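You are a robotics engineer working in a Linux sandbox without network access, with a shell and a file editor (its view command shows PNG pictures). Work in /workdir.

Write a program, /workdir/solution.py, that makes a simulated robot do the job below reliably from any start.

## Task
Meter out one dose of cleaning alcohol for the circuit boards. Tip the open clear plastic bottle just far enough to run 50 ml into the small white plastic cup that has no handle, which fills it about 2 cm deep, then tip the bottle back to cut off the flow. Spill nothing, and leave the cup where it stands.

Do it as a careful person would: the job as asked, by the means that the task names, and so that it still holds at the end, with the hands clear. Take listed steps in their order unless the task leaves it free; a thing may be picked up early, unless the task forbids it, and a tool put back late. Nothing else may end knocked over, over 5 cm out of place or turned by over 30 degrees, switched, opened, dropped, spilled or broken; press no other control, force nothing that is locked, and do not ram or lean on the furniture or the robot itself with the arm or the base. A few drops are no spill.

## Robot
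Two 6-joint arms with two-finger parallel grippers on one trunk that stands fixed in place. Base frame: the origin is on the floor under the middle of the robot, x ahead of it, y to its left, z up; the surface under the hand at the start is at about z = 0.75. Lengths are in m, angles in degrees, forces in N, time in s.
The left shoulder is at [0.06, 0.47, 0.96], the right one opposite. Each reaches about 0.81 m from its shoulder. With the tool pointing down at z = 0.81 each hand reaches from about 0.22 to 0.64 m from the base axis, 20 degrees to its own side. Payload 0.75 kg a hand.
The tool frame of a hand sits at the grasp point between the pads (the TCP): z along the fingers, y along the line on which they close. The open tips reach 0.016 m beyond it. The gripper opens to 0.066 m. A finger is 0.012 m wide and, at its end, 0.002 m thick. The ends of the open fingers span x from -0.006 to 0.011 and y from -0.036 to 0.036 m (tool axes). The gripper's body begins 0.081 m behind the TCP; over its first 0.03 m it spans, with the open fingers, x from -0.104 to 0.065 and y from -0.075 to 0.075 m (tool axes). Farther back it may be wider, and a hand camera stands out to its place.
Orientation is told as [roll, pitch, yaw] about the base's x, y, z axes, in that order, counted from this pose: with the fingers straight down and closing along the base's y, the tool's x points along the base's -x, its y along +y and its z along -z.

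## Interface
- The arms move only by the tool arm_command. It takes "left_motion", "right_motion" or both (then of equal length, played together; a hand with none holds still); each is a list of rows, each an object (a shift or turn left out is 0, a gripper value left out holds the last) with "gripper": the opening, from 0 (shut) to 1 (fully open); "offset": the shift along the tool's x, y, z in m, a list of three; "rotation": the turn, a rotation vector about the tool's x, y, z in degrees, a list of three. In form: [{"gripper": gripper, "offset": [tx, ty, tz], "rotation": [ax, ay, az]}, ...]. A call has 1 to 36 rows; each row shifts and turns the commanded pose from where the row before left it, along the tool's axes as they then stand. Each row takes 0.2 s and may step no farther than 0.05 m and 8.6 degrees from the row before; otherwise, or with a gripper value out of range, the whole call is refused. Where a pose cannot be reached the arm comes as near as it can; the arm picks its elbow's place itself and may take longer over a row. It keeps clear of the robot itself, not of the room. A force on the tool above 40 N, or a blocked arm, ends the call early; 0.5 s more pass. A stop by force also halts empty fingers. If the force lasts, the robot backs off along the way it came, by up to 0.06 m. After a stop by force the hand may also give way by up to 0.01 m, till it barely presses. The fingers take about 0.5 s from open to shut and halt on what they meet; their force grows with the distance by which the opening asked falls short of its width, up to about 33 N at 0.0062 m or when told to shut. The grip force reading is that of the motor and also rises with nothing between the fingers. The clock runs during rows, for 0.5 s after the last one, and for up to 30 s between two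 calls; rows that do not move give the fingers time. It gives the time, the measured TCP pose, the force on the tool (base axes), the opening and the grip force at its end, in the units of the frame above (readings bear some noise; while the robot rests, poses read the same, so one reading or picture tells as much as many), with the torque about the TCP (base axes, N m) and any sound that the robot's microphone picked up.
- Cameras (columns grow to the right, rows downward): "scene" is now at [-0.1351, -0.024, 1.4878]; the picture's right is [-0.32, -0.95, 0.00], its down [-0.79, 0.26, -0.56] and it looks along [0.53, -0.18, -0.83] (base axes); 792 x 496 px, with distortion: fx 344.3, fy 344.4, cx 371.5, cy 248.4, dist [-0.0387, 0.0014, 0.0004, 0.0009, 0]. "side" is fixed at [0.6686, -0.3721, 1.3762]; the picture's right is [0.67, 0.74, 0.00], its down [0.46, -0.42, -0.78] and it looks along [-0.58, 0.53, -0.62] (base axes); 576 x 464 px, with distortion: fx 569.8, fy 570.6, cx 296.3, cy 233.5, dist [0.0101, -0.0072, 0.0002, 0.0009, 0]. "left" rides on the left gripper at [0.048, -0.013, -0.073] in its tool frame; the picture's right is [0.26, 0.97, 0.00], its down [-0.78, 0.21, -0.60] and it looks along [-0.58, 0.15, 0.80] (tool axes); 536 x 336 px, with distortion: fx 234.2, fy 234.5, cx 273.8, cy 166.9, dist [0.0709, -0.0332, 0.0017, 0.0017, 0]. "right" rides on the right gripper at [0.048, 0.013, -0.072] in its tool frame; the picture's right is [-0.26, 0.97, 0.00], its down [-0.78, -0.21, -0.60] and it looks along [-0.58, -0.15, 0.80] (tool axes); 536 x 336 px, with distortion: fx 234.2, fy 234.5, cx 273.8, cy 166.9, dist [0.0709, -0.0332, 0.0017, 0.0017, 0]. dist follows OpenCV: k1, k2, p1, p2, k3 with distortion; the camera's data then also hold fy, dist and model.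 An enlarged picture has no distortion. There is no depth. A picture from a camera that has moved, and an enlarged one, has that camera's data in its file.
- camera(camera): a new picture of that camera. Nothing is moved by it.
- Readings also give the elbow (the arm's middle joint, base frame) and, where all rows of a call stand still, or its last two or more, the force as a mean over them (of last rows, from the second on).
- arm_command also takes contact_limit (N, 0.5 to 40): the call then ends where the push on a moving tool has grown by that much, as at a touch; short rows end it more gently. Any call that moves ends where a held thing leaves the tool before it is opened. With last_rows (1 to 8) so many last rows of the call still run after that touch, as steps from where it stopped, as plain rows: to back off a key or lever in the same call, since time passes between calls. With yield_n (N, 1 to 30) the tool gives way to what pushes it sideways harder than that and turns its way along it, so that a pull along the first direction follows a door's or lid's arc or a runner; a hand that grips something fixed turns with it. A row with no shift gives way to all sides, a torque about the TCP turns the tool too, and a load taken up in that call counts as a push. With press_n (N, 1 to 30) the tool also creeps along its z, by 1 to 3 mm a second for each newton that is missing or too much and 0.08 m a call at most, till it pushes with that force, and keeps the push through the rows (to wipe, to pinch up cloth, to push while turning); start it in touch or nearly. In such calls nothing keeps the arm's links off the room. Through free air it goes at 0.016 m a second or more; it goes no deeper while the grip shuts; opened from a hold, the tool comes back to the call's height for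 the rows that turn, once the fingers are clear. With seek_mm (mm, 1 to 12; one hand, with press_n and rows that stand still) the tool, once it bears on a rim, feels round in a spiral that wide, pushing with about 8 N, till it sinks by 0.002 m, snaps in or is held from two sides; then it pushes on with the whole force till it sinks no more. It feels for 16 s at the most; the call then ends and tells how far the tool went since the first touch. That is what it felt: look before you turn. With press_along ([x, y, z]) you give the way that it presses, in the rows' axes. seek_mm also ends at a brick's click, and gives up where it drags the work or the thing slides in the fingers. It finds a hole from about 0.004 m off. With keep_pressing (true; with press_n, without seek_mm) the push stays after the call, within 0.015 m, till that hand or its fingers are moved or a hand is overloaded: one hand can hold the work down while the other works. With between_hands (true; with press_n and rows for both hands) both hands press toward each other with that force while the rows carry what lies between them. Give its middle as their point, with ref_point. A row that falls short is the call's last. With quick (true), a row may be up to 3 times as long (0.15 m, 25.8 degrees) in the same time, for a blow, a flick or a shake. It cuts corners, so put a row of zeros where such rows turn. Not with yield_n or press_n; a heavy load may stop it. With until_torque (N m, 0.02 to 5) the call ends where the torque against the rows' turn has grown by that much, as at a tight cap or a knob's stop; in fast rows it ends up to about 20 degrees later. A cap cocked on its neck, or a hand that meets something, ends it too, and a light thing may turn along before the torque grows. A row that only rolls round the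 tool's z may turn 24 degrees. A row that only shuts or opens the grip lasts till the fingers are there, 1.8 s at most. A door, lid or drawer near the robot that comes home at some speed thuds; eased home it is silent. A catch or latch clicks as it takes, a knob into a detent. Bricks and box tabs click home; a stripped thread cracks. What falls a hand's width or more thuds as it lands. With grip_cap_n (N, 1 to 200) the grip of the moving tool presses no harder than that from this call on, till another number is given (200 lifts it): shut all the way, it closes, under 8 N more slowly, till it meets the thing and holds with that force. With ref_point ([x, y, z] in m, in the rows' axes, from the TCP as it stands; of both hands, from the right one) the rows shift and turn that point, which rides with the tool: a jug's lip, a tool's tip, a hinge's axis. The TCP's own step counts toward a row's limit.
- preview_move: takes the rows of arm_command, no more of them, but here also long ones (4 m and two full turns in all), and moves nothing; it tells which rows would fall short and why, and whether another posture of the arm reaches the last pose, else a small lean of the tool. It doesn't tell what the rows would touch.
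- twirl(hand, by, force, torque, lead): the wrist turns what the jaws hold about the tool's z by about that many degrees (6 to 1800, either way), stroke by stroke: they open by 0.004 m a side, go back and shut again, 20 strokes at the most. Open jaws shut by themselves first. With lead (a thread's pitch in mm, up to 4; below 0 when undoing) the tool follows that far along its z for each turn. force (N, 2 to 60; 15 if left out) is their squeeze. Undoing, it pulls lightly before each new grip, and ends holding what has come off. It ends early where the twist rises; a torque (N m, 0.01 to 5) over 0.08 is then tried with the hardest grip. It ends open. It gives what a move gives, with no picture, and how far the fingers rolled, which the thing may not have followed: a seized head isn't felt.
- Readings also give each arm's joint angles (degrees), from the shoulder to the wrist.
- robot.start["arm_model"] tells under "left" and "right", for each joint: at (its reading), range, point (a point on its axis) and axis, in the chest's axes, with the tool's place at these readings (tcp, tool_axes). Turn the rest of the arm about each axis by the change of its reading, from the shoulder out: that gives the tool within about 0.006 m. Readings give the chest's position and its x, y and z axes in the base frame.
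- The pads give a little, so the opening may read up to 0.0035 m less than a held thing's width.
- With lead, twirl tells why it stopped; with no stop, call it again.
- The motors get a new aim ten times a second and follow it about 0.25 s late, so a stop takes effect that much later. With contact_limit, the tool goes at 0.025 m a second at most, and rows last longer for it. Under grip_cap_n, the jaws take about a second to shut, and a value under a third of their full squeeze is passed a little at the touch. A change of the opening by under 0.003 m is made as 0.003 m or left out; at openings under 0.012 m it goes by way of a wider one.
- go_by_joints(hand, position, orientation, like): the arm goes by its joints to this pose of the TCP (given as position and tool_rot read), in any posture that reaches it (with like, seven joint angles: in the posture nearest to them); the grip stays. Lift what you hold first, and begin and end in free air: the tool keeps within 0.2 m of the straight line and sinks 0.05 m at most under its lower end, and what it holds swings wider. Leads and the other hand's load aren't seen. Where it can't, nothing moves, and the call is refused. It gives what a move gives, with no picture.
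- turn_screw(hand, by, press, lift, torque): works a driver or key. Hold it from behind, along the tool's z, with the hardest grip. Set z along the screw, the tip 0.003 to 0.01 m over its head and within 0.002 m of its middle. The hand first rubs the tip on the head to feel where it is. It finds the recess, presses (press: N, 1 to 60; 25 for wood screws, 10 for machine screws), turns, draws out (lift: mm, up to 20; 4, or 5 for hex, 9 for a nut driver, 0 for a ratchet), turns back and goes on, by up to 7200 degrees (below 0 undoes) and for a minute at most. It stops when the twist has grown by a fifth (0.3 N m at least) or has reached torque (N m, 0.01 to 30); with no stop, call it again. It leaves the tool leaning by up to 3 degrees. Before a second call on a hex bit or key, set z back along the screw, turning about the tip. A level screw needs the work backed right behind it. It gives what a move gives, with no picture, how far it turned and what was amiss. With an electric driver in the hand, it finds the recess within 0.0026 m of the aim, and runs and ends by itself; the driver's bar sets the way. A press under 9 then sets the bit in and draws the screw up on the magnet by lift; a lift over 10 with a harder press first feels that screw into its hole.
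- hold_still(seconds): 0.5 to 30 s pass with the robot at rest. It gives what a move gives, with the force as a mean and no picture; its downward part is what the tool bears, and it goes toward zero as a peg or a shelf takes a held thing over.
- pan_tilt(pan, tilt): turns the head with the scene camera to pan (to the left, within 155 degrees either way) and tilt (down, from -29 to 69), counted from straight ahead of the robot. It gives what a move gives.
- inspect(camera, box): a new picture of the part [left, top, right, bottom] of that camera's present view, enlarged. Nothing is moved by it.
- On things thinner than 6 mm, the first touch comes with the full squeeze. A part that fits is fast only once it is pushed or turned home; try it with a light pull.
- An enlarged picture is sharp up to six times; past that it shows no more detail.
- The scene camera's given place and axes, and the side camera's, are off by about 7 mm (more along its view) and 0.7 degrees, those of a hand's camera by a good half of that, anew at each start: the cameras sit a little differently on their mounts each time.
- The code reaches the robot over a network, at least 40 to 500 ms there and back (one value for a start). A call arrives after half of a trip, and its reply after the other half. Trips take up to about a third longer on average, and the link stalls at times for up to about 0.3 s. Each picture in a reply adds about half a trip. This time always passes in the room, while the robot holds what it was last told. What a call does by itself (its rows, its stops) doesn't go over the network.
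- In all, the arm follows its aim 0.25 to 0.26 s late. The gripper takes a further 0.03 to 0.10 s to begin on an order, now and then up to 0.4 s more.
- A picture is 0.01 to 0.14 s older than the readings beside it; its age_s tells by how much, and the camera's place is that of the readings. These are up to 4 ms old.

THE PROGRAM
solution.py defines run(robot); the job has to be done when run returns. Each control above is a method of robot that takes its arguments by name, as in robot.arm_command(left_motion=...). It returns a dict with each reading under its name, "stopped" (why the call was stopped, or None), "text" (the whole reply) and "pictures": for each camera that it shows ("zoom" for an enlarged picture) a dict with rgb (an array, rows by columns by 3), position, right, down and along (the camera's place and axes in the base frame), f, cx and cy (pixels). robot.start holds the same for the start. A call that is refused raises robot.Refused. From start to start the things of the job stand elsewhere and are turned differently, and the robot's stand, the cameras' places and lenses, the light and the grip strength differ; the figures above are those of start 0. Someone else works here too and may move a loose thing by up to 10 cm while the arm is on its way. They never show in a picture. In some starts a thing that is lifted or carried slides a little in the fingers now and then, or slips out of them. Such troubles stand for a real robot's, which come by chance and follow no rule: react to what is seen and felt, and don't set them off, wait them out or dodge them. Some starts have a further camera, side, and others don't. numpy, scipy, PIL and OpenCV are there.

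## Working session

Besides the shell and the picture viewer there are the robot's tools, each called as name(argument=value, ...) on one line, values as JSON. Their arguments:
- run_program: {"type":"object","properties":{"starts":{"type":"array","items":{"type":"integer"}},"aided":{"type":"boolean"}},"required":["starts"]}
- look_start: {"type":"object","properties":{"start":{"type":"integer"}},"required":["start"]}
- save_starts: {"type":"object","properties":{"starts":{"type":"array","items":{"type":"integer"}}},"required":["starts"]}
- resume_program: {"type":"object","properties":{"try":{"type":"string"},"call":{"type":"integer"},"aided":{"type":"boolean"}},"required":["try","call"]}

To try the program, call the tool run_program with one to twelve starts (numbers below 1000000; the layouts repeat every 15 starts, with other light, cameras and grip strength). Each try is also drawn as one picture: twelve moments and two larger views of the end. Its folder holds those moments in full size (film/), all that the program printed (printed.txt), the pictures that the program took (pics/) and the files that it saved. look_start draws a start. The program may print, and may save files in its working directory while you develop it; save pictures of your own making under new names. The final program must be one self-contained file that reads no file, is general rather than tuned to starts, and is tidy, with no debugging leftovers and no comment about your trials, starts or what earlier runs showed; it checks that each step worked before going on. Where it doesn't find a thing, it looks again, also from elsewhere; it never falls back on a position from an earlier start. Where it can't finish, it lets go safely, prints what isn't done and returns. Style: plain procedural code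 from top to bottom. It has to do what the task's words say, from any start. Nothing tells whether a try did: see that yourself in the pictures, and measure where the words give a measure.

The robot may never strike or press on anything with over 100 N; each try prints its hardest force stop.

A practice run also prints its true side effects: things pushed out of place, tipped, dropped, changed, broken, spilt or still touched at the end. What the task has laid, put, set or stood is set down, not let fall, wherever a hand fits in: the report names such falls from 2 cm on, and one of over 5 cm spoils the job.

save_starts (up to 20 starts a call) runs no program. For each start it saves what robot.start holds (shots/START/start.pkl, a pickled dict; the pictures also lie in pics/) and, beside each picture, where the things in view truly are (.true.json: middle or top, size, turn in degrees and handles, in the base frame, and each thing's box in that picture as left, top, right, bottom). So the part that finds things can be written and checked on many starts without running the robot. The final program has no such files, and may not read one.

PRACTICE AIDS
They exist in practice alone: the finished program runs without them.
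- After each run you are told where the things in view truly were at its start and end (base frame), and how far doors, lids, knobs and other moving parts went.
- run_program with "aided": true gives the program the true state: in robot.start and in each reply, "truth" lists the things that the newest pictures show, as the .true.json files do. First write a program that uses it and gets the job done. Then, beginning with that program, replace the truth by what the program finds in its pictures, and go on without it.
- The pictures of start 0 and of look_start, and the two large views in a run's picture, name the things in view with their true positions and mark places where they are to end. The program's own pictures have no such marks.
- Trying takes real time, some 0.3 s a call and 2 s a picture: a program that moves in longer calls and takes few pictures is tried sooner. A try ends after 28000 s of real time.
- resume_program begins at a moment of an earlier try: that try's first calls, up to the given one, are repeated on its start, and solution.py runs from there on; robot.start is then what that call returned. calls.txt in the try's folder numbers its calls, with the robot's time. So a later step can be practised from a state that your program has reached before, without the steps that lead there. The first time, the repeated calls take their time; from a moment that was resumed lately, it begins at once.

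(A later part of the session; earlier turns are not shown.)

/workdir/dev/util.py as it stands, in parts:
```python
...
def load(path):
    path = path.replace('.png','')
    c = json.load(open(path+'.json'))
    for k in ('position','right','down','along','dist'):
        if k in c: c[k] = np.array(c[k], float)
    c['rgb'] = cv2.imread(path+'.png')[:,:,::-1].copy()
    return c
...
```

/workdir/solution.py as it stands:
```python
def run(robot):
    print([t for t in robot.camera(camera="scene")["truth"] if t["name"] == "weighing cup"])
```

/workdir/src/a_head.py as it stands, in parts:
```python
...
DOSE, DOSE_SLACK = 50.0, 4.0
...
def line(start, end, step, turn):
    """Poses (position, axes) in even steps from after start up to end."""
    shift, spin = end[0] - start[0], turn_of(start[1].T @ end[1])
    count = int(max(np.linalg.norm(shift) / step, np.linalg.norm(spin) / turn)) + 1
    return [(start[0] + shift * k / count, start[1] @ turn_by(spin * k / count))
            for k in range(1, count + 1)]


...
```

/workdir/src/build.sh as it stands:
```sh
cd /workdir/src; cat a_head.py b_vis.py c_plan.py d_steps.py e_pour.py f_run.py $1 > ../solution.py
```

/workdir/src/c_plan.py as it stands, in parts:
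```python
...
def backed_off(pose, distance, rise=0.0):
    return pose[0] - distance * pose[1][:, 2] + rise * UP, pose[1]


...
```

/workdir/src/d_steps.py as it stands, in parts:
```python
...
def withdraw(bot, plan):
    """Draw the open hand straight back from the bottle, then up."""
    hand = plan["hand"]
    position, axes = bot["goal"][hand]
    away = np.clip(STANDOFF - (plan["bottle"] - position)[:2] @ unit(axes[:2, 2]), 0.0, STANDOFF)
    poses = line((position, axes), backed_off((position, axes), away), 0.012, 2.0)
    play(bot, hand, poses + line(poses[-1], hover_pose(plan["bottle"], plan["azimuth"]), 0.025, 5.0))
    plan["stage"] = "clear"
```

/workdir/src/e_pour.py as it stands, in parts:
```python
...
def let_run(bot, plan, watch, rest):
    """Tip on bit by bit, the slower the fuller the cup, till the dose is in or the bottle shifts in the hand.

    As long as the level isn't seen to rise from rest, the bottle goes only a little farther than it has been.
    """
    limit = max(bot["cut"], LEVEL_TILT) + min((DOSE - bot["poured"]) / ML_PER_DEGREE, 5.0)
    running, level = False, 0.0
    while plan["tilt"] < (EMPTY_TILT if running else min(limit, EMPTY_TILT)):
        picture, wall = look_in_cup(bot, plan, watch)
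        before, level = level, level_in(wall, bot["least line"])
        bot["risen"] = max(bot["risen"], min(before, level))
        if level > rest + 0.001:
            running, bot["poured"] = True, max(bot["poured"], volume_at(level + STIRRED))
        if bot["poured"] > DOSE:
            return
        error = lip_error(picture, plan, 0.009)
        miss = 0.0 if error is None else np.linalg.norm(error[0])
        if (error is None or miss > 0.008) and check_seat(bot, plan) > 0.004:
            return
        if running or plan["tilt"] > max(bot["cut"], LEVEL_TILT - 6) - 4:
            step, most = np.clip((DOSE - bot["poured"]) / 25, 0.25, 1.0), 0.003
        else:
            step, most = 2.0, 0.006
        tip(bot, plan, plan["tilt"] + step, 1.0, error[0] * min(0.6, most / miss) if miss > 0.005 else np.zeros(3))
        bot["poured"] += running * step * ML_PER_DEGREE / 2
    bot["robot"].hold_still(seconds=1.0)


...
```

resume_program(try="026_start5014", call=34, aided=true)

```text
start 5014: the program ran to its end; ended at 41 s after 1 calls; force stops 0; side effects: alcohol is still touched; picture: runs/027_start5014/film.png
truly, at the start (base frame, m): alcohol bottle middle [0.365, 0.036, 0.819], turned -110.0 degrees; weighing cup middle [0.437, 0.157, 0.778], turned 42.0 degrees; pliers middle [0.55, 0.375, 0.758], turned -76.0 degrees; rechargeable cell middle [0.587, 0.249, 0.761], turned -97.0 degrees; rechargeable cell middle [0.575, 0.226, 0.761], turned -104.0 degrees; keypad double zero key middle [0.544, 0.502, 0.77], slid to -0.0 (shut 0.0, open 0.003); mug middle [0.66, 0.35, 0.797], turned -50.0 degrees; keypad ok key middle [0.563, 0.503, 0.77], slid to -0.0 (shut 0.0, open 0.003); rechargeable cell middle [0.574, 0.197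, 0.761], turned -100.0 degrees; keypad dot key middle [0.544, 0.521, 0.77], slid to -0.0 (shut 0.0, open 0.003); cell tray middle [0.576, 0.211, 0.755], turned -101.0 degrees; rechargeable cell middle [0.567, 0.173, 0.761], turned -106.0 degrees; keypad equals key middle [0.582, 0.503, 0.77], slid to -0.0 (shut 0.0, open 0.003); keypad three key middle [0.563, 0.522, 0.77], slid to -0.0 (shut 0.0, open 0.003); keypad zero key middle [0.544, 0.55, 0.77], slid to -0.0 (shut 0.0, open 0.003); keypad six key middle [0.582, 0.522, 0.77], slid to -0.0 (shut 0.0, open 0.003)
truly, at the end (base frame, m): alcohol bottle middle [0.338, 0.207, 0.942], turned -91.0 degrees; weighing cup middle [0.437, 0.157, 0.778], turned 42.0 degrees; rechargeable cell middle [0.567, 0.173, 0.761], turned -106.0 degrees; rechargeable cell middle [0.574, 0.197, 0.761], turned -100.0 degrees; rechargeable cell middle [0.575, 0.226, 0.761], turned -104.0 degrees; cell tray middle [0.576, 0.211, 0.755], turned -101.0 degrees; rechargeable cell middle [0.587, 0.249, 0.761], turned -97.0 degrees; pliers middle [0.55, 0.375, 0.758], turned -76.0 degrees; cell tester middle [0.582, 0.082, 0.764], turned -81.0 degrees; test button middle [0.577, 0.061, 0.769], slid to -0.0 (shut 0.0, open 0.003); lid middle [0.4, -0.2, 0.758], turned -90.0 degrees; cell charger middle [0.575, -0.035, 0.764], turned -95.0 degrees; charger switch middle [0.61, -0.072, 0.774], turned to -0.0 degrees (shut 0.0, open 40.0); mug middle [0.66, 0.35, 0.797], turned -50.0 degrees; steel dish middle [0.582, -0.17, 0.766], turned -90.0 degrees; keypad double zero key middle [0.544, 0.502, 0.77], slid to -0.0 (shut 0.0, open 0.003)
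truly, parts that move: keypad double zero key slides from 0 (shut) to 3 (open) mm: -0 at the start, -0 to -0 on the way, -0 at the end; keypad ok key slides from 0 (shut) to 3 (open) mm: -0 at the start, -0 to -0 on the way, -0 at the end; keypad dot key slides from 0 (shut) to 3 (open) mm: -0 at the start, -0 to -0 on the way, -0 at the end; keypad equals key slides from 0 (shut) to 3 (open) mm: -0 at the start, -0 to -0 on the way, -0 at the end; keypad three key slides from 0 (shut) to 3 (open) mm: -0 at the start, -0 to -0 on the way, -0 at the end; keypad zero key slides from 0 (shut) to 3 (open) mm: -0 at the start, -0 to -0 on the way, -0 at the end; keypad six key slides from 0 (shut) to 3 (open) mm: -0 at the start, -0 to -0 on the way, -0 at the end; keypad two key slides from 0 (shut) to 3 (open) mm: -0 at the start, -0 to -0 on the way, -0 at the end
[{'name': 'weighing cup', 'centre': [0.437, 0.157, 0.778], 'size': [0.08, 0.078, 0.056], 'yaw': 42.0, 'tilt': 0, 'foot_top_z': [0.75, 0.806]}]
```

```bash
cd /workdir; grep -n 'hold_still' runs/026_start5014/calls.txt | tail -2; tail -22 runs/026_start5014/calls.txt | tr '\n' ';'; cat > /tmp/q.py <<'EOF'
import glob, json, cv2, numpy as np, runpy
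S = runpy.run_path('/workdir/src/final_copy.txt')
np.set_printoptions(precision=1, suppress=True)
foot, axis = np.array([.437, .157, .75]), S['UP']; first = None; out = []
for f in sorted(glob.glob('/workdir/runs/026_start5014/pics/*.png')):
    n = int(f.split('/')[-1][:3]); j = json.load(open(f[:-4] + '.json'))
    if n < 40 or n > 153 or not f.endswith(('right.png', 'zoom.png')): continue
    p = {k: np.array(v) if isinstance(v, list) else v for k, v in j.items()}; p['rgb'] = cv2.imread(f)[..., ::-1].copy()
    if p['rgb'].shape[0] < 0.9 * p['rgb'].shape[1] and first is not None: continue
    if first is None:
        foot, axis, s = S['locate'](p, S['cup_edges'], foot, axis, .048, .024, 4.); first = foot; continue
    foot, axis, s = S['fit'](p, S['cup_edges'], foot, axis, (.004, .002, .001), .002, 1.)
    out.append(f"{n}:{(foot - first) * 1000}")
print(' '.join(out))
EOF
python3 /tmp/q.py; python3 - <<'EOF'
import cv2, numpy as np
t = []
for f in ('03_28s', '07_79s', '09_104s', '10_119s'):
    im = cv2.imread(f'/workdir/runs/026_start5014/film/{f}.png'); h, w = im.shape[:2]
    c = im[int(.2 * h):int(.62 * h), int(.2 * w):int(.52 * w)]
    c = cv2.resize(c, (380, 312), interpolation=cv2.INTER_CUBIC); t.append(np.clip(255 * (c / 255.) ** 0.6, 0, 255).astype(np.uint8))
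cv2.imwrite('/tmp/m.png', np.hstack(t))
EOF
```

```text
33:33 40.2 s hold_still
133:133 91.6 s hold_still
134 91.7 s inspect;135 91.9 s inspect;136 92.1 s inspect;137 92.3 s inspect;138 98.4 s arm_command;139 102.8 s arm_command;140 103.6 s arm_command;141 107.1 s arm_command;142 108.9 s arm_command;143 109.0 s camera;144 110.9 s arm_command;145 111.0 s camera;146 112.6 s arm_command;147 112.7 s camera;148 114.2 s arm_command;149 115.5 s arm_command;150 119.1 s arm_command;151 121.9 s arm_command;152 123.0 s pan_tilt;153 123.2 s camera;154 123.9 s inspect;155 124.5 s inspect;
```

View /tmp/m.png

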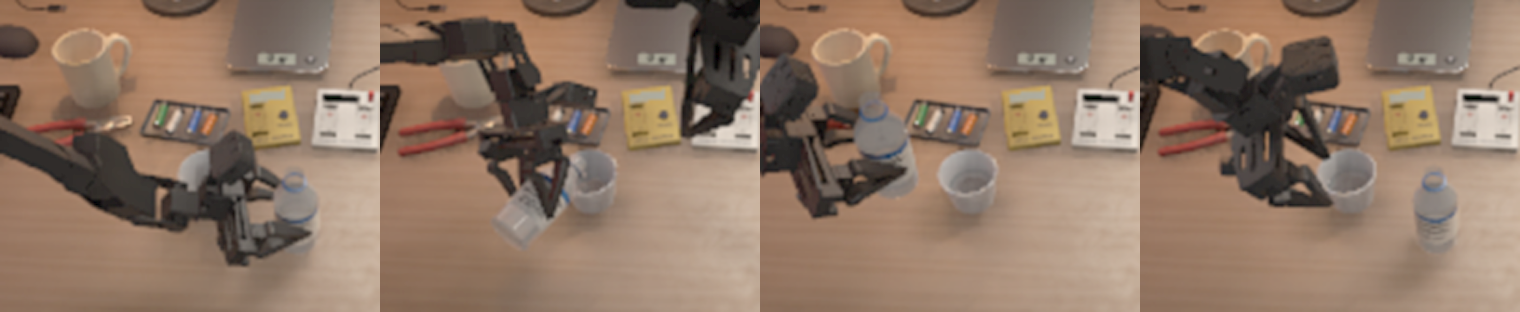

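resume_program(try="026_start5014", call=141, aided=true)

```text
start 5014: the program ran to its end; ended at 107 s after 1 calls; force stops 0; side effects: alcohol is still touched; picture: runs/028_start5014/film.png
truly, at the start (base frame, m): alcohol bottle middle [0.365, 0.036, 0.819], turned -110.0 degrees; weighing cup middle [0.437, 0.157, 0.778], turned 42.0 degrees; pliers middle [0.55, 0.375, 0.758], turned -76.0 degrees; rechargeable cell middle [0.587, 0.249, 0.761], turned -97.0 degrees; rechargeable cell middle [0.575, 0.226, 0.761], turned -104.0 degrees; keypad double zero key middle [0.544, 0.502, 0.77], slid to -0.0 (shut 0.0, open 0.003); mug middle [0.66, 0.35, 0.797], turned -50.0 degrees; keypad ok key middle [0.563, 0.503, 0.77], slid to -0.0 (shut 0.0, open 0.003); rechargeable cell middle [0.574, 0.197, 0.761], turned -100.0 degrees; keypad dot key middle [0.544, 0.521, 0.77], slid to -0.0 (shut 0.0, open 0.003); cell tray middle [0.576, 0.211, 0.755], turned -101.0 degrees; rechargeable cell middle [0.567, 0.173, 0.761], turned -106.0 degrees; keypad equals key middle [0.582, 0.503, 0.77], slid to -0.0 (shut 0.0, open 0.003); keypad three key middle [0.563, 0.522, 0.77], slid to -0.0 (shut 0.0, open 0.003); keypad zero key middle [0.544, 0.55, 0.77], slid to -0.0 (shut 0.0, open 0.003); keypad six key middle [0.582, 0.522, 0.77], slid to -0.0 (shut 0.0, open 0.003)
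truly, at the end (base frame, m): alcohol bottle middle [0.362, 0.036, 0.945], turned -111.0 degrees; weighing cup middle [0.437, 0.157, 0.778], turned 42.0 degrees; test button middle [0.577, 0.061, 0.769], slid to -0.0 (shut 0.0, open 0.003); cell charger middle [0.575, -0.035, 0.764], turned -95.0 degrees; cell tester middle [0.582, 0.082, 0.764], turned -81.0 degrees; lid middle [0.4, -0.2, 0.758], turned -90.0 degrees; rechargeable cell middle [0.567, 0.173, 0.761], turned -106.0 degrees; charger switch middle [0.61, -0.072, 0.774], turned to -0.0 degrees (shut 0.0, open 40.0); rechargeable cell middle [0.574, 0.197, 0.761], turned -100.0 degrees; cell tray middle [0.576, 0.211, 0.755], turned -101.0 degrees; rechargeable cell middle [0.575, 0.226, 0.761], turned -104.0 degrees; steel dish middle [0.582, -0.17, 0.766], turned -90.0 degrees; rechargeable cell middle [0.587, 0.249, 0.761], turned -97.0 degrees; kitchen scale tare button middle [0.7, 0.021, 0.769], slid to -0.0 (shut 0.0, open 0.002); circuit board middle [0.555, -0.295, 0.762], turned -86.0 degrees; brass wool pot middle [0.545, -0.56, 0.768], turned -90.0 degrees
truly, parts that move: keypad double zero key slides from 0 (shut) to 3 (open) mm: -0 at the start, -0 to -0 on the way, -0 at the end; keypad ok key slides from 0 (shut) to 3 (open) mm: -0 at the start, -0 to -0 on the way, -0 at the end; keypad dot key slides from 0 (shut) to 3 (open) mm: -0 at the start, -0 to -0 on the way, -0 at the end; keypad equals key slides from 0 (shut) to 3 (open) mm: -0 at the start, -0 to -0 on the way, -0 at the end; keypad three key slides from 0 (shut) to 3 (open) mm: -0 at the start, -0 to -0 on the way, -0 at the end; keypad zero key slides from 0 (shut) to 3 (open) mm: -0 at the start, -0 to -0 on the way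, -0 at the end; keypad six key slides from 0 (shut) to 3 (open) mm: -0 at the start, -0 to -0 on the way, -0 at the end; test button slides from 0 (shut) to 3 (open) mm: -0 at the start, -0 to -0 on the way, -0 at the end
[{'name': 'weighing cup', 'centre': [0.437, 0.157, 0.778], 'size': [0.08, 0.078, 0.056], 'yaw': 42.0, 'tilt': 0, 'foot_top_z': [0.75, 0.806]}]
```

resume_program(try="026_start5014", call=149, aided=true)

```text
start 5014: the program ran to its end; ended at 116 s after 1 calls; force stops 0; side effects: none; picture: runs/029_start5014/film.png
truly, at the start (base frame, m): alcohol bottle middle [0.365, 0.036, 0.819], turned -110.0 degrees; weighing cup middle [0.437, 0.157, 0.778], turned 42.0 degrees; pliers middle [0.55, 0.375, 0.758], turned -76.0 degrees; rechargeable cell middle [0.587, 0.249, 0.761], turned -97.0 degrees; rechargeable cell middle [0.575, 0.226, 0.761], turned -104.0 degrees; keypad double zero key middle [0.544, 0.502, 0.77], slid to -0.0 (shut 0.0, open 0.003); mug middle [0.66, 0.35, 0.797], turned -50.0 degrees; keypad ok key middle [0.563, 0.503, 0.77], slid to -0.0 (shut 0.0, open 0.003); rechargeable cell middle [0.574, 0.197, 0.761], turned -100.0 degrees; keypad dot key middle [0.544, 0.521, 0.77], slid to -0.0 (shut 0.0, open 0.003); cell tray middle [0.576, 0.211, 0.755], turned -101.0 degrees; rechargeable cell middle [0.567, 0.173, 0.761], turned -106.0 degrees; keypad equals key middle [0.582, 0.503, 0.77], slid to -0.0 (shut 0.0, open 0.003); keypad three key middle [0.563, 0.522, 0.77], slid to -0.0 (shut 0.0, open 0.003); keypad zero key middle [0.544, 0.55, 0.77], slid to -0.0 (shut 0.0, open 0.003); keypad six key middle [0.582, 0.522, 0.77], slid to -0.0 (shut 0.0, open 0.003)
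truly, at the end (base frame, m): alcohol bottle middle [0.366, 0.036, 0.819], turned -111.0 degrees; weighing cup middle [0.437, 0.157, 0.778], turned 42.0 degrees; test button middle [0.577, 0.061, 0.769], slid to -0.0 (shut 0.0, open 0.003); cell tester middle [0.582, 0.082, 0.764], turned -81.0 degrees; cell charger middle [0.575, -0.035, 0.764], turned -95.0 degrees; lid middle [0.4, -0.2, 0.758], turned -90.0 degrees; rechargeable cell middle [0.567, 0.173, 0.761], turned -106.0 degrees; rechargeable cell middle [0.574, 0.197, 0.761], turned -100.0 degrees; charger switch middle [0.61, -0.072, 0.774], turned to -0.0 degrees (shut 0.0, open 40.0); cell tray middle [0.576, 0.211, 0.755], turned -101.0 degrees; rechargeable cell middle [0.575, 0.226, 0.761], turned -104.0 degrees; steel dish middle [0.582, -0.17, 0.766], turned -90.0 degrees; rechargeable cell middle [0.587, 0.249, 0.761], turned -97.0 degrees; kitchen scale tare button middle [0.7, 0.021, 0.769], slid to -0.0 (shut 0.0, open 0.002); circuit board middle [0.555, -0.295, 0.762], turned -86.0 degrees; pliers middle [0.55, 0.375, 0.758], turned -76.0 degrees
truly, parts that move: keypad double zero key slides from 0 (shut) to 3 (open) mm: -0 at the start, -0 to -0 on the way, -0 at the end; keypad ok key slides from 0 (shut) to 3 (open) mm: -0 at the start, -0 to -0 on the way, -0 at the end; keypad dot key slides from 0 (shut) to 3 (open) mm: -0 at the start, -0 to -0 on the way, -0 at the end; keypad equals key slides from 0 (shut) to 3 (open) mm: -0 at the start, -0 to -0 on the way, -0 at the end; keypad three key slides from 0 (shut) to 3 (open) mm: -0 at the start, -0 to -0 on the way, -0 at the end; keypad zero key slides from 0 (shut) to 3 (open) mm: -0 at the start, -0 to -0 on the way, -0 at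 the end; keypad six key slides from 0 (shut) to 3 (open) mm: -0 at the start, -0 to -0 on the way, -0 at the end; test button slides from 0 (shut) to 3 (open) mm: -0 at the start, -0 to -0 on the way, -0 at the end
[{'name': 'weighing cup', 'centre': [0.437, 0.157, 0.778], 'size': [0.08, 0.078, 0.056], 'yaw': 42.0, 'tilt': 0, 'foot_top_z': [0.75, 0.806]}]
```

```bash
cd /workdir/src; python3 - <<'EOF'
def sub(f, a, b):
    s = open(f).read(); assert s.count(a) == 1, (f, a, s.count(a)); open(f, 'w').write(s.replace(a, b))
sub('d_steps.py', '''    """Draw the open hand straight back from the bottle, then up."""''', '''    """Raise the open hand a little, so that it clears the cup, and draw it back from the bottle and up."""''')
sub('d_steps.py', '''    poses = line((position, axes), backed_off((position, axes), away), 0.012, 2.0)
''', '''    raised = backed_off((position, axes), 0, 0.025)
    poses = line((position, axes), raised, 0.007, 2.0) + line(raised, backed_off(raised, away), 0.012, 2.0)
''')
sub('e_pour.py', 'if bot["poured"] > DOSE:', 'if bot["poured"] > DOSE - 0.5:')
EOF
sh build.sh; cd ..; diff src/final_copy.txt solution.py; cp solution.py src/final_copy.txt; md5sum solution.py; python3 -c "
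print([(s, s % 15) for s in (6004, 7009, 8014, 6007, 6010, 6000, 6003, 6012, 6005, 6011, 6013, 6002)])"
```

```text
898c898
<     """Draw the open hand straight back from the bottle, then up."""
---
>     """Raise the open hand a little, so that it clears the cup, and draw it back from the bottle and up."""
902c902,903
<     poses = line((position, axes), backed_off((position, axes), away), 0.012, 2.0)
---
>     raised = backed_off((position, axes), 0, 0.025)
>     poses = line((position, axes), raised, 0.007, 2.0) + line(raised, backed_off(raised, away), 0.012, 2.0)
1078c1079
<         if bot["poured"] > DOSE:
---
>         if bot["poured"] > DOSE - 0.5:
22665a5f40a5693fc93c537c579c5b46  solution.py
[(6004, 4), (7009, 4), (8014, 4), (6007, 7), (6010, 10), (6000, 0), (6003, 3), (6012, 12), (6005, 5), (6011, 11), (6013, 13), (6002, 2)]
```

run_program(starts=[6004,7009,8014,6007,6010,6000,6003,6012,6005,6011,6013,6002], aided=false)

```text
start 6004: the program ran to its end; ended at 113 s after 158 calls; force stops 0; side effects: none; picture: runs/030_start6004/film.png
truly, at the start (base frame, m): alcohol bottle middle [0.365, 0.036, 0.819], turned -110.0 degrees; weighing cup middle [0.437, 0.157, 0.778], turned 42.0 degrees; lid middle [0.4, -0.2, 0.758], turned -90.0 degrees; rechargeable cell middle [0.575, 0.226, 0.761], turned -104.0 degrees; pliers middle [0.55, 0.375, 0.758], turned -76.0 degrees; rechargeable cell middle [0.587, 0.249, 0.761], turned -97.0 degrees; rechargeable cell middle [0.574, 0.197, 0.761], turned -100.0 degrees; rechargeable cell middle [0.567, 0.173, 0.761], turned -106.0 degrees; cell tray middle [0.576, 0.211, 0.755], turned -101.0 degrees; mug middle [0.66, 0.35, 0.797], turned -50.0 degrees; keypad double zero key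 middle [0.544, 0.502, 0.77], slid to -0.0 (shut 0.0, open 0.003); cell tester middle [0.582, 0.082, 0.764], turned -81.0 degrees; test button middle [0.577, 0.061, 0.769], slid to -0.0 (shut 0.0, open 0.003); keypad ok key middle [0.563, 0.503, 0.77], slid to -0.0 (shut 0.0, open 0.003); keypad dot key middle [0.544, 0.521, 0.77], slid to -0.0 (shut 0.0, open 0.003); keypad equals key middle [0.582, 0.503, 0.77], slid to -0.0 (shut 0.0, open 0.003)
truly, at the end (base frame, m): alcohol bottle middle [0.365, 0.032, 0.819], turned -111.0 degrees; weighing cup middle [0.437, 0.157, 0.778], turned 42.0 degrees; lid middle [0.4, -0.2, 0.758], turned -90.0 degrees; pliers middle [0.55, 0.375, 0.758], turned -76.0 degrees; circuit board middle [0.555, -0.295, 0.762], turned -86.0 degrees; wide clear box lid middle [0.375, 0.731, 0.928], turned -89.0 degrees; keypad double zero key middle [0.544, 0.502, 0.77], slid to -0.0 (shut 0.0, open 0.003); keypad ok key middle [0.563, 0.503, 0.77], slid to -0.0 (shut 0.0, open 0.003); keypad three key middle [0.563, 0.522, 0.77], slid to -0.0 (shut 0.0, open 0.003); keypad zero key middle [0.544, 0.55, 0.77], slid to -0.0 (shut 0.0, open 0.003); rechargeable cell middle [0.575, 0.226, 0.761], turned -104.0 degrees; rechargeable cell middle [0.587, 0.249, 0.761], turned -97.0 degrees; keypad equals key middle [0.582, 0.503, 0.77], slid to -0.0 (shut 0.0, open 0.003); brass wool pot middle [0.545, -0.56, 0.768], turned -90.0 degrees; rechargeable cell middle [0.574, 0.197, 0.761], turned -100.0 degrees; keypad six key middle [0.582, 0.522, 0.77], slid to -0.0 (shut 0.0, open 0.003)
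truly, parts that move: keypad double zero key slides from 0 (shut) to 3 (open) mm: -0 at the start, -0 to -0 on the way, -0 at the end; test button slides from 0 (shut) to 3 (open) mm: -0 at the start, -0 to -0 on the way, -0 at the end; keypad ok key slides from 0 (shut) to 3 (open) mm: -0 at the start, -0 to -0 on the way, -0 at the end; keypad dot key slides from 0 (shut) to 3 (open) mm: -0 at the start, -0 to -0 on the way, -0 at the end; keypad equals key slides from 0 (shut) to 3 (open) mm: -0 at the start, -0 to -0 on the way, -0 at the end; keypad three key slides from 0 (shut) to 3 (open) mm: -0 at the start, -0 to -0 on the way, -0 at the end; keypad zero key slides from 0 (shut) to 3 (open) mm: -0 at the start, -0 to -0 on the way, -0 at the end; charger switch turns from 0 (shut) to 40 (open) degrees: -0 at the start, -0 to -0 on the way, -0 at the end
Done: the cup holds about 50 ml, and the bottle stands in its place.

start 7009: the program ran to its end; ended at 203 s after 236 calls; force stops 0; side effects: none; picture: runs/030_start7009/film.png
truly, at the start (base frame, m): alcohol bottle middle [0.365, 0.036, 0.819], turned -110.0 degrees; weighing cup middle [0.437, 0.157, 0.778], turned 42.0 degrees; lid middle [0.4, -0.2, 0.758], turned -90.0 degrees; cell charger middle [0.575, -0.035, 0.764], turned -95.0 degrees; charger switch middle [0.61, -0.072, 0.774], turned to -0.0 degrees (shut 0.0, open 40.0); test button middle [0.577, 0.061, 0.769], slid to -0.0 (shut 0.0, open 0.003); steel dish middle [0.582, -0.17, 0.766], turned -90.0 degrees; cell tester middle [0.582, 0.082, 0.764], turned -81.0 degrees; circuit board middle [0.555, -0.295, 0.762], turned -86.0 degrees; rechargeable cell middle [0.567, 0.173, 0.761], turned -106.0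 degrees; rechargeable cell middle [0.574, 0.197, 0.761], turned -100.0 degrees; kitchen scale tare button middle [0.7, 0.021, 0.769], slid to -0.0 (shut 0.0, open 0.002)
truly, at the end (base frame, m): alcohol bottle middle [0.365, 0.029, 0.819], turned -123.0 degrees; weighing cup middle [0.437, 0.157, 0.778], turned 42.0 degrees; lid middle [0.4, -0.2, 0.758], turned -90.0 degrees; pliers middle [0.55, 0.375, 0.758], turned -76.0 degrees; circuit board middle [0.555, -0.295, 0.762], turned -86.0 degrees; wide clear box lid middle [0.375, 0.731, 0.928], turned -89.0 degrees; keypad double zero key middle [0.544, 0.502, 0.77], slid to -0.0 (shut 0.0, open 0.003); keypad dot key middle [0.544, 0.521, 0.77], slid to -0.0 (shut 0.0, open 0.003); keypad ok key middle [0.563, 0.503, 0.77], slid to -0.0 (shut 0.0, open 0.003); keypad three key middle [0.563, 0.522, 0.77], slid to -0.0 (shut 0.0, open 0.003); rechargeable cell middle [0.575, 0.226, 0.761], turned -104.0 degrees; rechargeable cell middle [0.587, 0.249, 0.761], turned -97.0 degrees; brass wool pot middle [0.545, -0.56, 0.768], turned -90.0 degrees; keypad equals key middle [0.582, 0.503, 0.77], slid to -0.0 (shut 0.0, open 0.003); rechargeable cell middle [0.574, 0.197, 0.761], turned -100.0 degrees; cell tray middle [0.576, 0.211, 0.755], turned -101.0 degrees
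truly, parts that move: charger switch turns from 0 (shut) to 40 (open) degrees: -0 at the start, -0 to -0 on the way, -0 at the end; test button slides from 0 (shut) to 3 (open) mm: -0 at the start, -0 to -0 on the way, -0 at the end; kitchen scale tare button slides from 0 (shut) to 2 (open) mm: -0 at the start, -0 to -0 on the way, -0 at the end; keypad double zero key slides from 0 (shut) to 3 (open) mm: -0 at the start, -0 to -0 on the way, -0 at the end; keypad dot key slides from 0 (shut) to 3 (open) mm: -0 at the start, -0 to -0 on the way, -0 at the end; keypad ok key slides from 0 (shut) to 3 (open) mm: -0 at the start, -0 to -0 on the way, -0 at the end; keypad three key slides from 0 (shut) to 3 (open) mm: -0 at the start, -0 to -0 on the way, -0 at the end; keypad zero key slides from 0 (shut) to 3 (open) mm: -0 at the start, -0 to -0 on the way, -0 at the end
Starting over: the left arm was stopped (stopped in row 11 (left hand): the held thing left the tool; the commanded pose is now the measured one).
Starting over: the bottle has slid in the fingers.
Done: the cup holds about 50 ml, and the bottle stands in its place.

start 8014: the program ran to its end; ended at 134 s after 168 calls; force stops 0; side effects: none; picture: runs/030_start8014/film.png
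truly, at the start (base frame, m): alcohol bottle middle [0.365, 0.036, 0.819], turned -110.0 degrees; weighing cup middle [0.437, 0.157, 0.778], turned 42.0 degrees; lid middle [0.4, -0.2, 0.758], turned -90.0 degrees; cell charger middle [0.575, -0.035, 0.764], turned -95.0 degrees; test button middle [0.577, 0.061, 0.769], slid to -0.0 (shut 0.0, open 0.003); charger switch middle [0.61, -0.072, 0.774], turned to -0.0 degrees (shut 0.0, open 40.0); cell tester middle [0.582, 0.082, 0.764], turned -81.0 degrees; steel dish middle [0.582, -0.17, 0.766], turned -90.0 degrees; rechargeable cell middle [0.567, 0.173, 0.761], turned -106.0 degrees; rechargeable cell middle [0.575, 0.226, 0.761], turned -104.0 degrees; rechargeable cell middle [0.574, 0.197, 0.761], turned -100.0 degrees; pliers middle [0.55, 0.375, 0.758], turned -76.0 degrees; rechargeable cell middle [0.587, 0.249, 0.761], turned -97.0 degrees; cell tray middle [0.576, 0.211, 0.755], turned -101.0 degrees; circuit board middle [0.555, -0.295, 0.762], turned -86.0 degrees; kitchen scale tare button middle [0.7, 0.021, 0.769], slid to -0.0 (shut 0.0, open 0.002)
truly, at the end (base frame, m): alcohol bottle middle [0.365, 0.037, 0.819], turned -110.0 degrees; weighing cup middle [0.437, 0.157, 0.778], turned 42.0 degrees; lid middle [0.4, -0.2, 0.758], turned -90.0 degrees; pliers middle [0.55, 0.375, 0.758], turned -76.0 degrees; circuit board middle [0.555, -0.295, 0.762], turned -86.0 degrees; wide clear box lid middle [0.375, 0.731, 0.928], turned -89.0 degrees; keypad double zero key middle [0.544, 0.502, 0.77], slid to -0.0 (shut 0.0, open 0.003); keypad ok key middle [0.563, 0.503, 0.77], slid to -0.0 (shut 0.0, open 0.003); keypad zero key middle [0.544, 0.55, 0.77], slid to -0.0 (shut 0.0, open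 0.003); rechargeable cell middle [0.575, 0.226, 0.761], turned -104.0 degrees; rechargeable cell middle [0.587, 0.249, 0.761], turned -97.0 degrees; brass wool pot middle [0.545, -0.56, 0.768], turned -90.0 degrees; keypad equals key middle [0.582, 0.503, 0.77], slid to -0.0 (shut 0.0, open 0.003); rechargeable cell middle [0.574, 0.197, 0.761], turned -100.0 degrees; cell tray middle [0.576, 0.211, 0.755], turned -101.0 degrees; rechargeable cell middle [0.567, 0.173, 0.761], turned -106.0 degrees
truly, parts that move: test button slides from 0 (shut) to 3 (open) mm: -0 at the start, -0 to -0 on the way, -0 at the end; charger switch turns from 0 (shut) to 40 (open) degrees: -0 at the start, -0 to -0 on the way, -0 at the end; kitchen scale tare button slides from 0 (shut) to 2 (open) mm: -0 at the start, -0 to -0 on the way, -0 at the end; keypad double zero key slides from 0 (shut) to 3 (open) mm: -0 at the start, -0 to -0 on the way, -0 at the end; keypad dot key slides from 0 (shut) to 3 (open) mm: -0 at the start, -0 to -0 on the way, -0 at the end; keypad zero key slides from 0 (shut) to 3 (open) mm: -0 at the start, -0 to -0 on the way, -0 at the end; keypad two key slides from 0 (shut) to 3 (open) mm: -0 at the start, -0 to -0 on the way, -0 at the end; keypad ok key slides from 0 (shut) to 3 (open) mm: -0 at the start, -0 to -0 on the way, -0 at the end
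Done: the cup holds about 51 ml, and the bottle stands in its place.

start 6007: the program ran to its end; ended at 167 s after 170 calls; force stops 0; side effects: none; picture: runs/030_start6007/film.png
truly, at the start (base frame, m): alcohol bottle middle [0.487, -0.14, 0.819], turned 160.0 degrees; weighing cup middle [0.46, 0.114, 0.778], turned 61.0 degrees; rechargeable cell middle [0.617, 0.123, 0.761], turned -106.0 degrees; rechargeable cell middle [0.624, 0.147, 0.761], turned -100.0 degrees; rechargeable cell middle [0.625, 0.177, 0.761], turned -104.0 degrees; cell tray middle [0.626, 0.162, 0.755], turned -101.0 degrees; test button middle [0.627, 0.011, 0.769], slid to -0.0 (shut 0.0, open 0.003); rechargeable cell middle [0.637, 0.2, 0.761], turned -97.0 degrees; cell tester middle [0.632, 0.032, 0.764], turned -81.0 degrees; sponge middle [0.595, -0.73, 0.766]; pliers middle [0.6, 0.325, 0.758], turned -76.0 degrees; brass wool pot middle [0.595, -0.61, 0.768], turned -90.0 degrees; cell charger middle [0.625, -0.085, 0.764], turned -95.0 degrees; soldering station switch middle [0.697, -0.703, 0.833], turned to -0.0 degrees (shut 0.0, open 40.0)
truly, at the end (base frame, m): alcohol bottle middle [0.487, -0.14, 0.819], turned 169.0 degrees; weighing cup middle [0.462, 0.112, 0.778], turned 62.0 degrees; lid middle [0.45, -0.25, 0.758], turned -90.0 degrees; wide clear box lid middle [0.425, 0.681, 0.928], turned -89.0 degrees; pliers middle [0.6, 0.325, 0.758], turned -76.0 degrees; circuit board middle [0.605, -0.345, 0.762], turned -86.0 degrees; keypad double zero key middle [0.594, 0.452, 0.77], slid to -0.0 (shut 0.0, open 0.003); wide clear box middle [0.424, 0.681, 0.85], turned -89.0 degrees; keypad dot key middle [0.594, 0.471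, 0.77], slid to -0.0 (shut 0.0, open 0.003); keypad zero key middle [0.593, 0.5, 0.77], slid to -0.0 (shut 0.0, open 0.003); keypad ok key middle [0.613, 0.453, 0.77], slid to -0.0 (shut 0.0, open 0.003); keypad three key middle [0.613, 0.472, 0.77], slid to -0.0 (shut 0.0, open 0.003); keypad two key middle [0.613, 0.491, 0.77], slid to -0.0 (shut 0.0, open 0.003); forward arrow key middle [0.593, 0.533, 0.77], slid to -0.0 (shut 0.0, open 0.003); keypad equals key middle [0.632, 0.453, 0.77], slid to -0.0 (shut 0.0, open 0.003)
truly, parts that move: test button slides from 0 (shut) to 3 (open) mm: -0 at the start, -0 to -0 on the way, -0 at the end; soldering station switch turns from 0 (shut) to 40 (open) degrees: -0 at the start, -0 to -0 on the way, -0 at the end; keypad double zero key slides from 0 (shut) to 3 (open) mm: -0 at the start, -0 to -0 on the way, -0 at the end; keypad dot key slides from 0 (shut) to 3 (open) mm: -0 at the start, -0 to -0 on the way, -0 at the end; keypad zero key slides from 0 (shut) to 3 (open) mm: -0 at the start, -0 to -0 on the way, -0 at the end; keypad ok key slides from 0 (shut) to 3 (open) mm: -0 at the start, -0 to -0 on the way, -0 at the end; keypad three key slides from 0 (shut) to 3 (open) mm: -0 at the start, -0 to -0 on the way, -0 at the end; keypad two key slides from 0 (shut) to 3 (open) mm: -0 at the start, -0 to -0 on the way, -0 at the end
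Done: the cup holds about 51 ml, and the bottle stands in its place.

start 6010: the program ran to its end; ended at 313 s after 308 calls; force stops 0; side effects: none; picture: runs/030_start6010/film.png
truly, at the start (base frame, m): alcohol bottle middle [0.47, -0.149, 0.819], turned -143.0 degrees; weighing cup middle [0.487, 0.184, 0.778], turned -46.0 degrees; lid middle [0.45, -0.25, 0.758], turned -90.0 degrees; cell charger middle [0.625, -0.085, 0.764], turned -95.0 degrees; steel dish middle [0.632, -0.22, 0.766], turned -90.0 degrees; test button middle [0.627, 0.011, 0.769], slid to -0.0 (shut 0.0, open 0.003); charger switch middle [0.66, -0.122, 0.774], turned to -0.0 degrees (shut 0.0, open 40.0); cell tester middle [0.632, 0.032, 0.764], turned -81.0 degrees; circuit board middle [0.605, -0.345, 0.762], turned -86.0 degrees; rechargeable cell middle [0.617, 0.123, 0.761], turned -106.0 degrees
truly, at the end (base frame, m): alcohol bottle middle [0.473, -0.147, 0.819], turned -141.0 degrees; weighing cup middle [0.487, 0.184, 0.778], turned -46.0 degrees; lid middle [0.45, -0.25, 0.758], turned -90.0 degrees; wide clear box lid middle [0.425, 0.681, 0.928], turned -89.0 degrees; pliers middle [0.6, 0.325, 0.758], turned -76.0 degrees; keypad double zero key middle [0.594, 0.452, 0.77], slid to -0.0 (shut 0.0, open 0.003); wide clear box middle [0.424, 0.681, 0.85], turned -89.0 degrees; keypad dot key middle [0.594, 0.471, 0.77], slid to -0.0 (shut 0.0, open 0.003); circuit board middle [0.605, -0.345, 0.762], turned -86.0 degrees; keypad zero key middle [0.593, 0.5, 0.77], slid to -0.0 (shut 0.0, open 0.003); keypad ok key middle [0.613, 0.453, 0.77], slid to -0.0 (shut 0.0, open 0.003); keypad three key middle [0.613, 0.472, 0.77], slid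 to -0.0 (shut 0.0, open 0.003); keypad two key middle [0.613, 0.491, 0.77], slid to -0.0 (shut 0.0, open 0.003); forward arrow key middle [0.593, 0.533, 0.77], slid to -0.0 (shut 0.0, open 0.003); keypad equals key middle [0.632, 0.453, 0.77], slid to -0.0 (shut 0.0, open 0.003); keypad one key middle [0.612, 0.51, 0.77], slid to -0.0 (shut 0.0, open 0.003)
truly, parts that move: test button slides from 0 (shut) to 3 (open) mm: -0 at the start, -0 to -0 on the way, -0 at the end; charger switch turns from 0 (shut) to 40 (open) degrees: -0 at the start, -0 to -0 on the way, -0 at the end; keypad double zero key slides from 0 (shut) to 3 (open) mm: -0 at the start, -0 to -0 on the way, -0 at the end; keypad dot key slides from 0 (shut) to 3 (open) mm: -0 at the start, -0 to -0 on the way, -0 at the end; keypad zero key slides from 0 (shut) to 3 (open) mm: -0 at the start, -0 to -0 on the way, -0 at the end; keypad ok key slides from 0 (shut) to 3 (open) mm: -0 at the start, -0 to -0 on the way, -0 at the end; keypad three key slides from 0 (shut) to 3 (open) mm: -0 at the start, -0 to -0 on the way, -0 at the end; keypad two key slides from 0 (shut) to 3 (open) mm: -0 at the start, -0 to -0 on the way, -0 at the end
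Starting over: the bottle has slid in the fingers.
Starting over: the right arm was stopped (stopped in row 12 (right hand): the held thing left the tool; the commanded pose is now the measured one).
Starting over: the bottle has slid in the fingers.
Done: the cup holds about 51 ml, and the bottle stands in its place.

start 6000: the program ran to its end; ended at 164 s after 167 calls; force stops 0; side effects: none; picture: runs/030_start6000/film.png
truly, at the start (base frame, m): alcohol bottle middle [0.4, -0.102, 0.819], turned 129.0 degrees; weighing cup middle [0.35, 0.078, 0.778], turned 63.0 degrees; lid middle [0.4, -0.3, 0.758], turned -90.0 degrees; cell charger middle [0.575, -0.135, 0.764], turned -95.0 degrees; test button middle [0.577, -0.039, 0.769], slid to -0.0 (shut 0.0, open 0.003); cell tester middle [0.582, -0.018, 0.764], turned -81.0 degrees; charger switch middle [0.61, -0.172, 0.774], turned to -0.0 degrees (shut 0.0, open 40.0); steel dish middle [0.582, -0.27, 0.766], turned -90.0 degrees; rechargeable cell middle [0.567, 0.073, 0.761], turned -106.0 degrees; rechargeable cell middle [0.574, 0.097, 0.761], turned -100.0 degrees; rechargeable cell middle [0.575, 0.126, 0.761], turned -104.0 degrees; cell tray middle [0.576, 0.111, 0.755], turned -101.0 degrees; rechargeable cell middle [0.587, 0.149, 0.761], turned -97.0 degrees
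truly, at the end (base frame, m): alcohol bottle middle [0.4, -0.105, 0.819], turned 137.0 degrees; weighing cup middle [0.35, 0.078, 0.778], turned 63.0 degrees; wide clear box lid middle [0.375, 0.631, 0.928], turned -89.0 degrees; lid middle [0.4, -0.3, 0.758], turned -90.0 degrees; wide clear box middle [0.375, 0.631, 0.85], turned -89.0 degrees; keypad double zero key middle [0.544, 0.402, 0.77], slid to -0.0 (shut 0.0, open 0.003); keypad dot key middle [0.544, 0.421, 0.77], slid to -0.0 (shut 0.0, open 0.003); circuit board middle [0.555, -0.395, 0.762], turned -86.0 degrees; keypad zero key middle [0.544, 0.45, 0.77], slid to -0.0 (shut 0.0, open 0.003); pliers middle [0.55, 0.275, 0.758], turned -76.0 degrees; keypad ok key middle [0.563, 0.403, 0.77], slid to -0.0 (shut 0.0, open 0.003); keypad three key middle [0.563, 0.422, 0.77], slid to -0.0 (shut 0.0, open 0.003); forward arrow key middle [0.543, 0.483, 0.77], slid to -0.0 (shut 0.0, open 0.003); keypad two key middle [0.563, 0.441, 0.77], slid to -0.0 (shut 0.0, open 0.003); keypad one key middle [0.562, 0.46, 0.77], slid to -0.0 (shut 0.0, open 0.003); down arrow key middle [0.543, 0.502, 0.77], slid to -0.0 (shut 0.0, open 0.003)
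truly, parts that move: test button slides from 0 (shut) to 3 (open) mm: -0 at the start, -0 to -0 on the way, -0 at the end; charger switch turns from 0 (shut) to 40 (open) degrees: -0 at the start, -0 to -0 on the way, -0 at the end; keypad double zero key slides from 0 (shut) to 3 (open) mm: -0 at the start, -0 to -0 on the way, -0 at the end; keypad dot key slides from 0 (shut) to 3 (open) mm: -0 at the start, -0 to -0 on the way, -0 at the end; keypad zero key slides from 0 (shut) to 3 (open) mm: -0 at the start, -0 to -0 on the way, -0 at the end; keypad ok key slides from 0 (shut) to 3 (open) mm: -0 at the start, -0 to -0 on the way, -0 at the end; keypad three key slides from 0 (shut) to 3 (open) mm: -0 at the start, -0 to -0 on the way, -0 at the end; forward arrow key slides from 0 (shut) to 3 (open) mm: -0 at the start, -0 to -0 on the way, -0 at the end
Done: the cup holds about 51 ml, and the bottle stands in its place.

start 6003: the program ran to its end; ended at 121 s after 169 calls; force stops 0; side effects: none; picture: runs/030_start6003/film.png
truly, at the start (base frame, m): alcohol bottle middle [0.361, -0.04, 0.819], turned -159.0 degrees; weighing cup middle [0.449, 0.135, 0.778], turned 59.0 degrees; lid middle [0.4, -0.25, 0.758], turned -90.0 degrees; rechargeable cell middle [0.567, 0.123, 0.761], turned -106.0 degrees; rechargeable cell middle [0.575, 0.176, 0.761], turned -104.0 degrees; rechargeable cell middle [0.574, 0.147, 0.761], turned -100.0 degrees; cell tray middle [0.576, 0.161, 0.755], turned -101.0 degrees; rechargeable cell middle [0.587, 0.199, 0.761], turned -97.0 degrees; pliers middle [0.55, 0.325, 0.758], turned -76.0 degrees; test button middle [0.577, 0.011, 0.769], slid to -0.0 (shut 0.0, open 0.003); cell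 tester middle [0.582, 0.032, 0.764], turned -81.0 degrees; cell charger middle [0.575, -0.085, 0.764], turned -95.0 degrees; mug middle [0.66, 0.3, 0.797], turned -50.0 degrees
truly, at the end (base frame, m): alcohol bottle middle [0.361, -0.04, 0.819], turned -156.0 degrees; weighing cup middle [0.449, 0.135, 0.778], turned 59.0 degrees; lid middle [0.4, -0.25, 0.758], turned -90.0 degrees; wide clear box lid middle [0.375, 0.681, 0.928], turned -89.0 degrees; pliers middle [0.55, 0.325, 0.758], turned -76.0 degrees; keypad double zero key middle [0.544, 0.452, 0.77], slid to -0.0 (shut 0.0, open 0.003); circuit board middle [0.555, -0.345, 0.762], turned -86.0 degrees; keypad dot key middle [0.544, 0.471, 0.77], slid to -0.0 (shut 0.0, open 0.003); keypad ok key middle [0.563, 0.453, 0.77], slid to -0.0 (shut 0.0, open 0.003); keypad zero key middle [0.544, 0.5, 0.77], slid to -0.0 (shut 0.0, open 0.003); keypad three key middle [0.563, 0.472, 0.77], slid to -0.0 (shut 0.0, open 0.003); keypad two key middle [0.563, 0.491, 0.77], slid to -0.0 (shut 0.0, open 0.003); wide clear box middle [0.375, 0.681, 0.85], turned -89.0 degrees; keypad equals key middle [0.582, 0.453, 0.77], slid to -0.0 (shut 0.0, open 0.003); forward arrow key middle [0.543, 0.533, 0.77], slid to -0.0 (shut 0.0, open 0.003); keypad one key middle [0.562, 0.51, 0.77], slid to -0.0 (shut 0.0, open 0.003)
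truly, parts that move: test button slides from 0 (shut) to 3 (open) mm: -0 at the start, -0 to -0 on the way, -0 at the end; keypad double zero key slides from 0 (shut) to 3 (open) mm: -0 at the start, -0 to -0 on the way, -0 at the end; keypad dot key slides from 0 (shut) to 3 (open) mm: -0 at the start, -0 to -0 on the way, -0 at the end; keypad ok key slides from 0 (shut) to 3 (open) mm: -0 at the start, -0 to -0 on the way, -0 at the end; keypad zero key slides from 0 (shut) to 3 (open) mm: -0 at the start, -0 to -0 on the way, -0 at the end; keypad three key slides from 0 (shut) to 3 (open) mm: -0 at the start, -0 to -0 on the way, -0 at the end; keypad two key slides from 0 (shut) to 3 (open) mm: -0 at the start, -0 to -0 on the way, -0 at the end; keypad equals key slides from 0 (shut) to 3 (open) mm: -0 at the start, -0 to -0 on the way, -0 at the end
Done: the cup holds about 51 ml, and the bottle stands in its place.

start 6012: the program ran to its end; ended at 243 s after 186 calls; force stops 0; side effects: none; picture: runs/030_start6012/film.png
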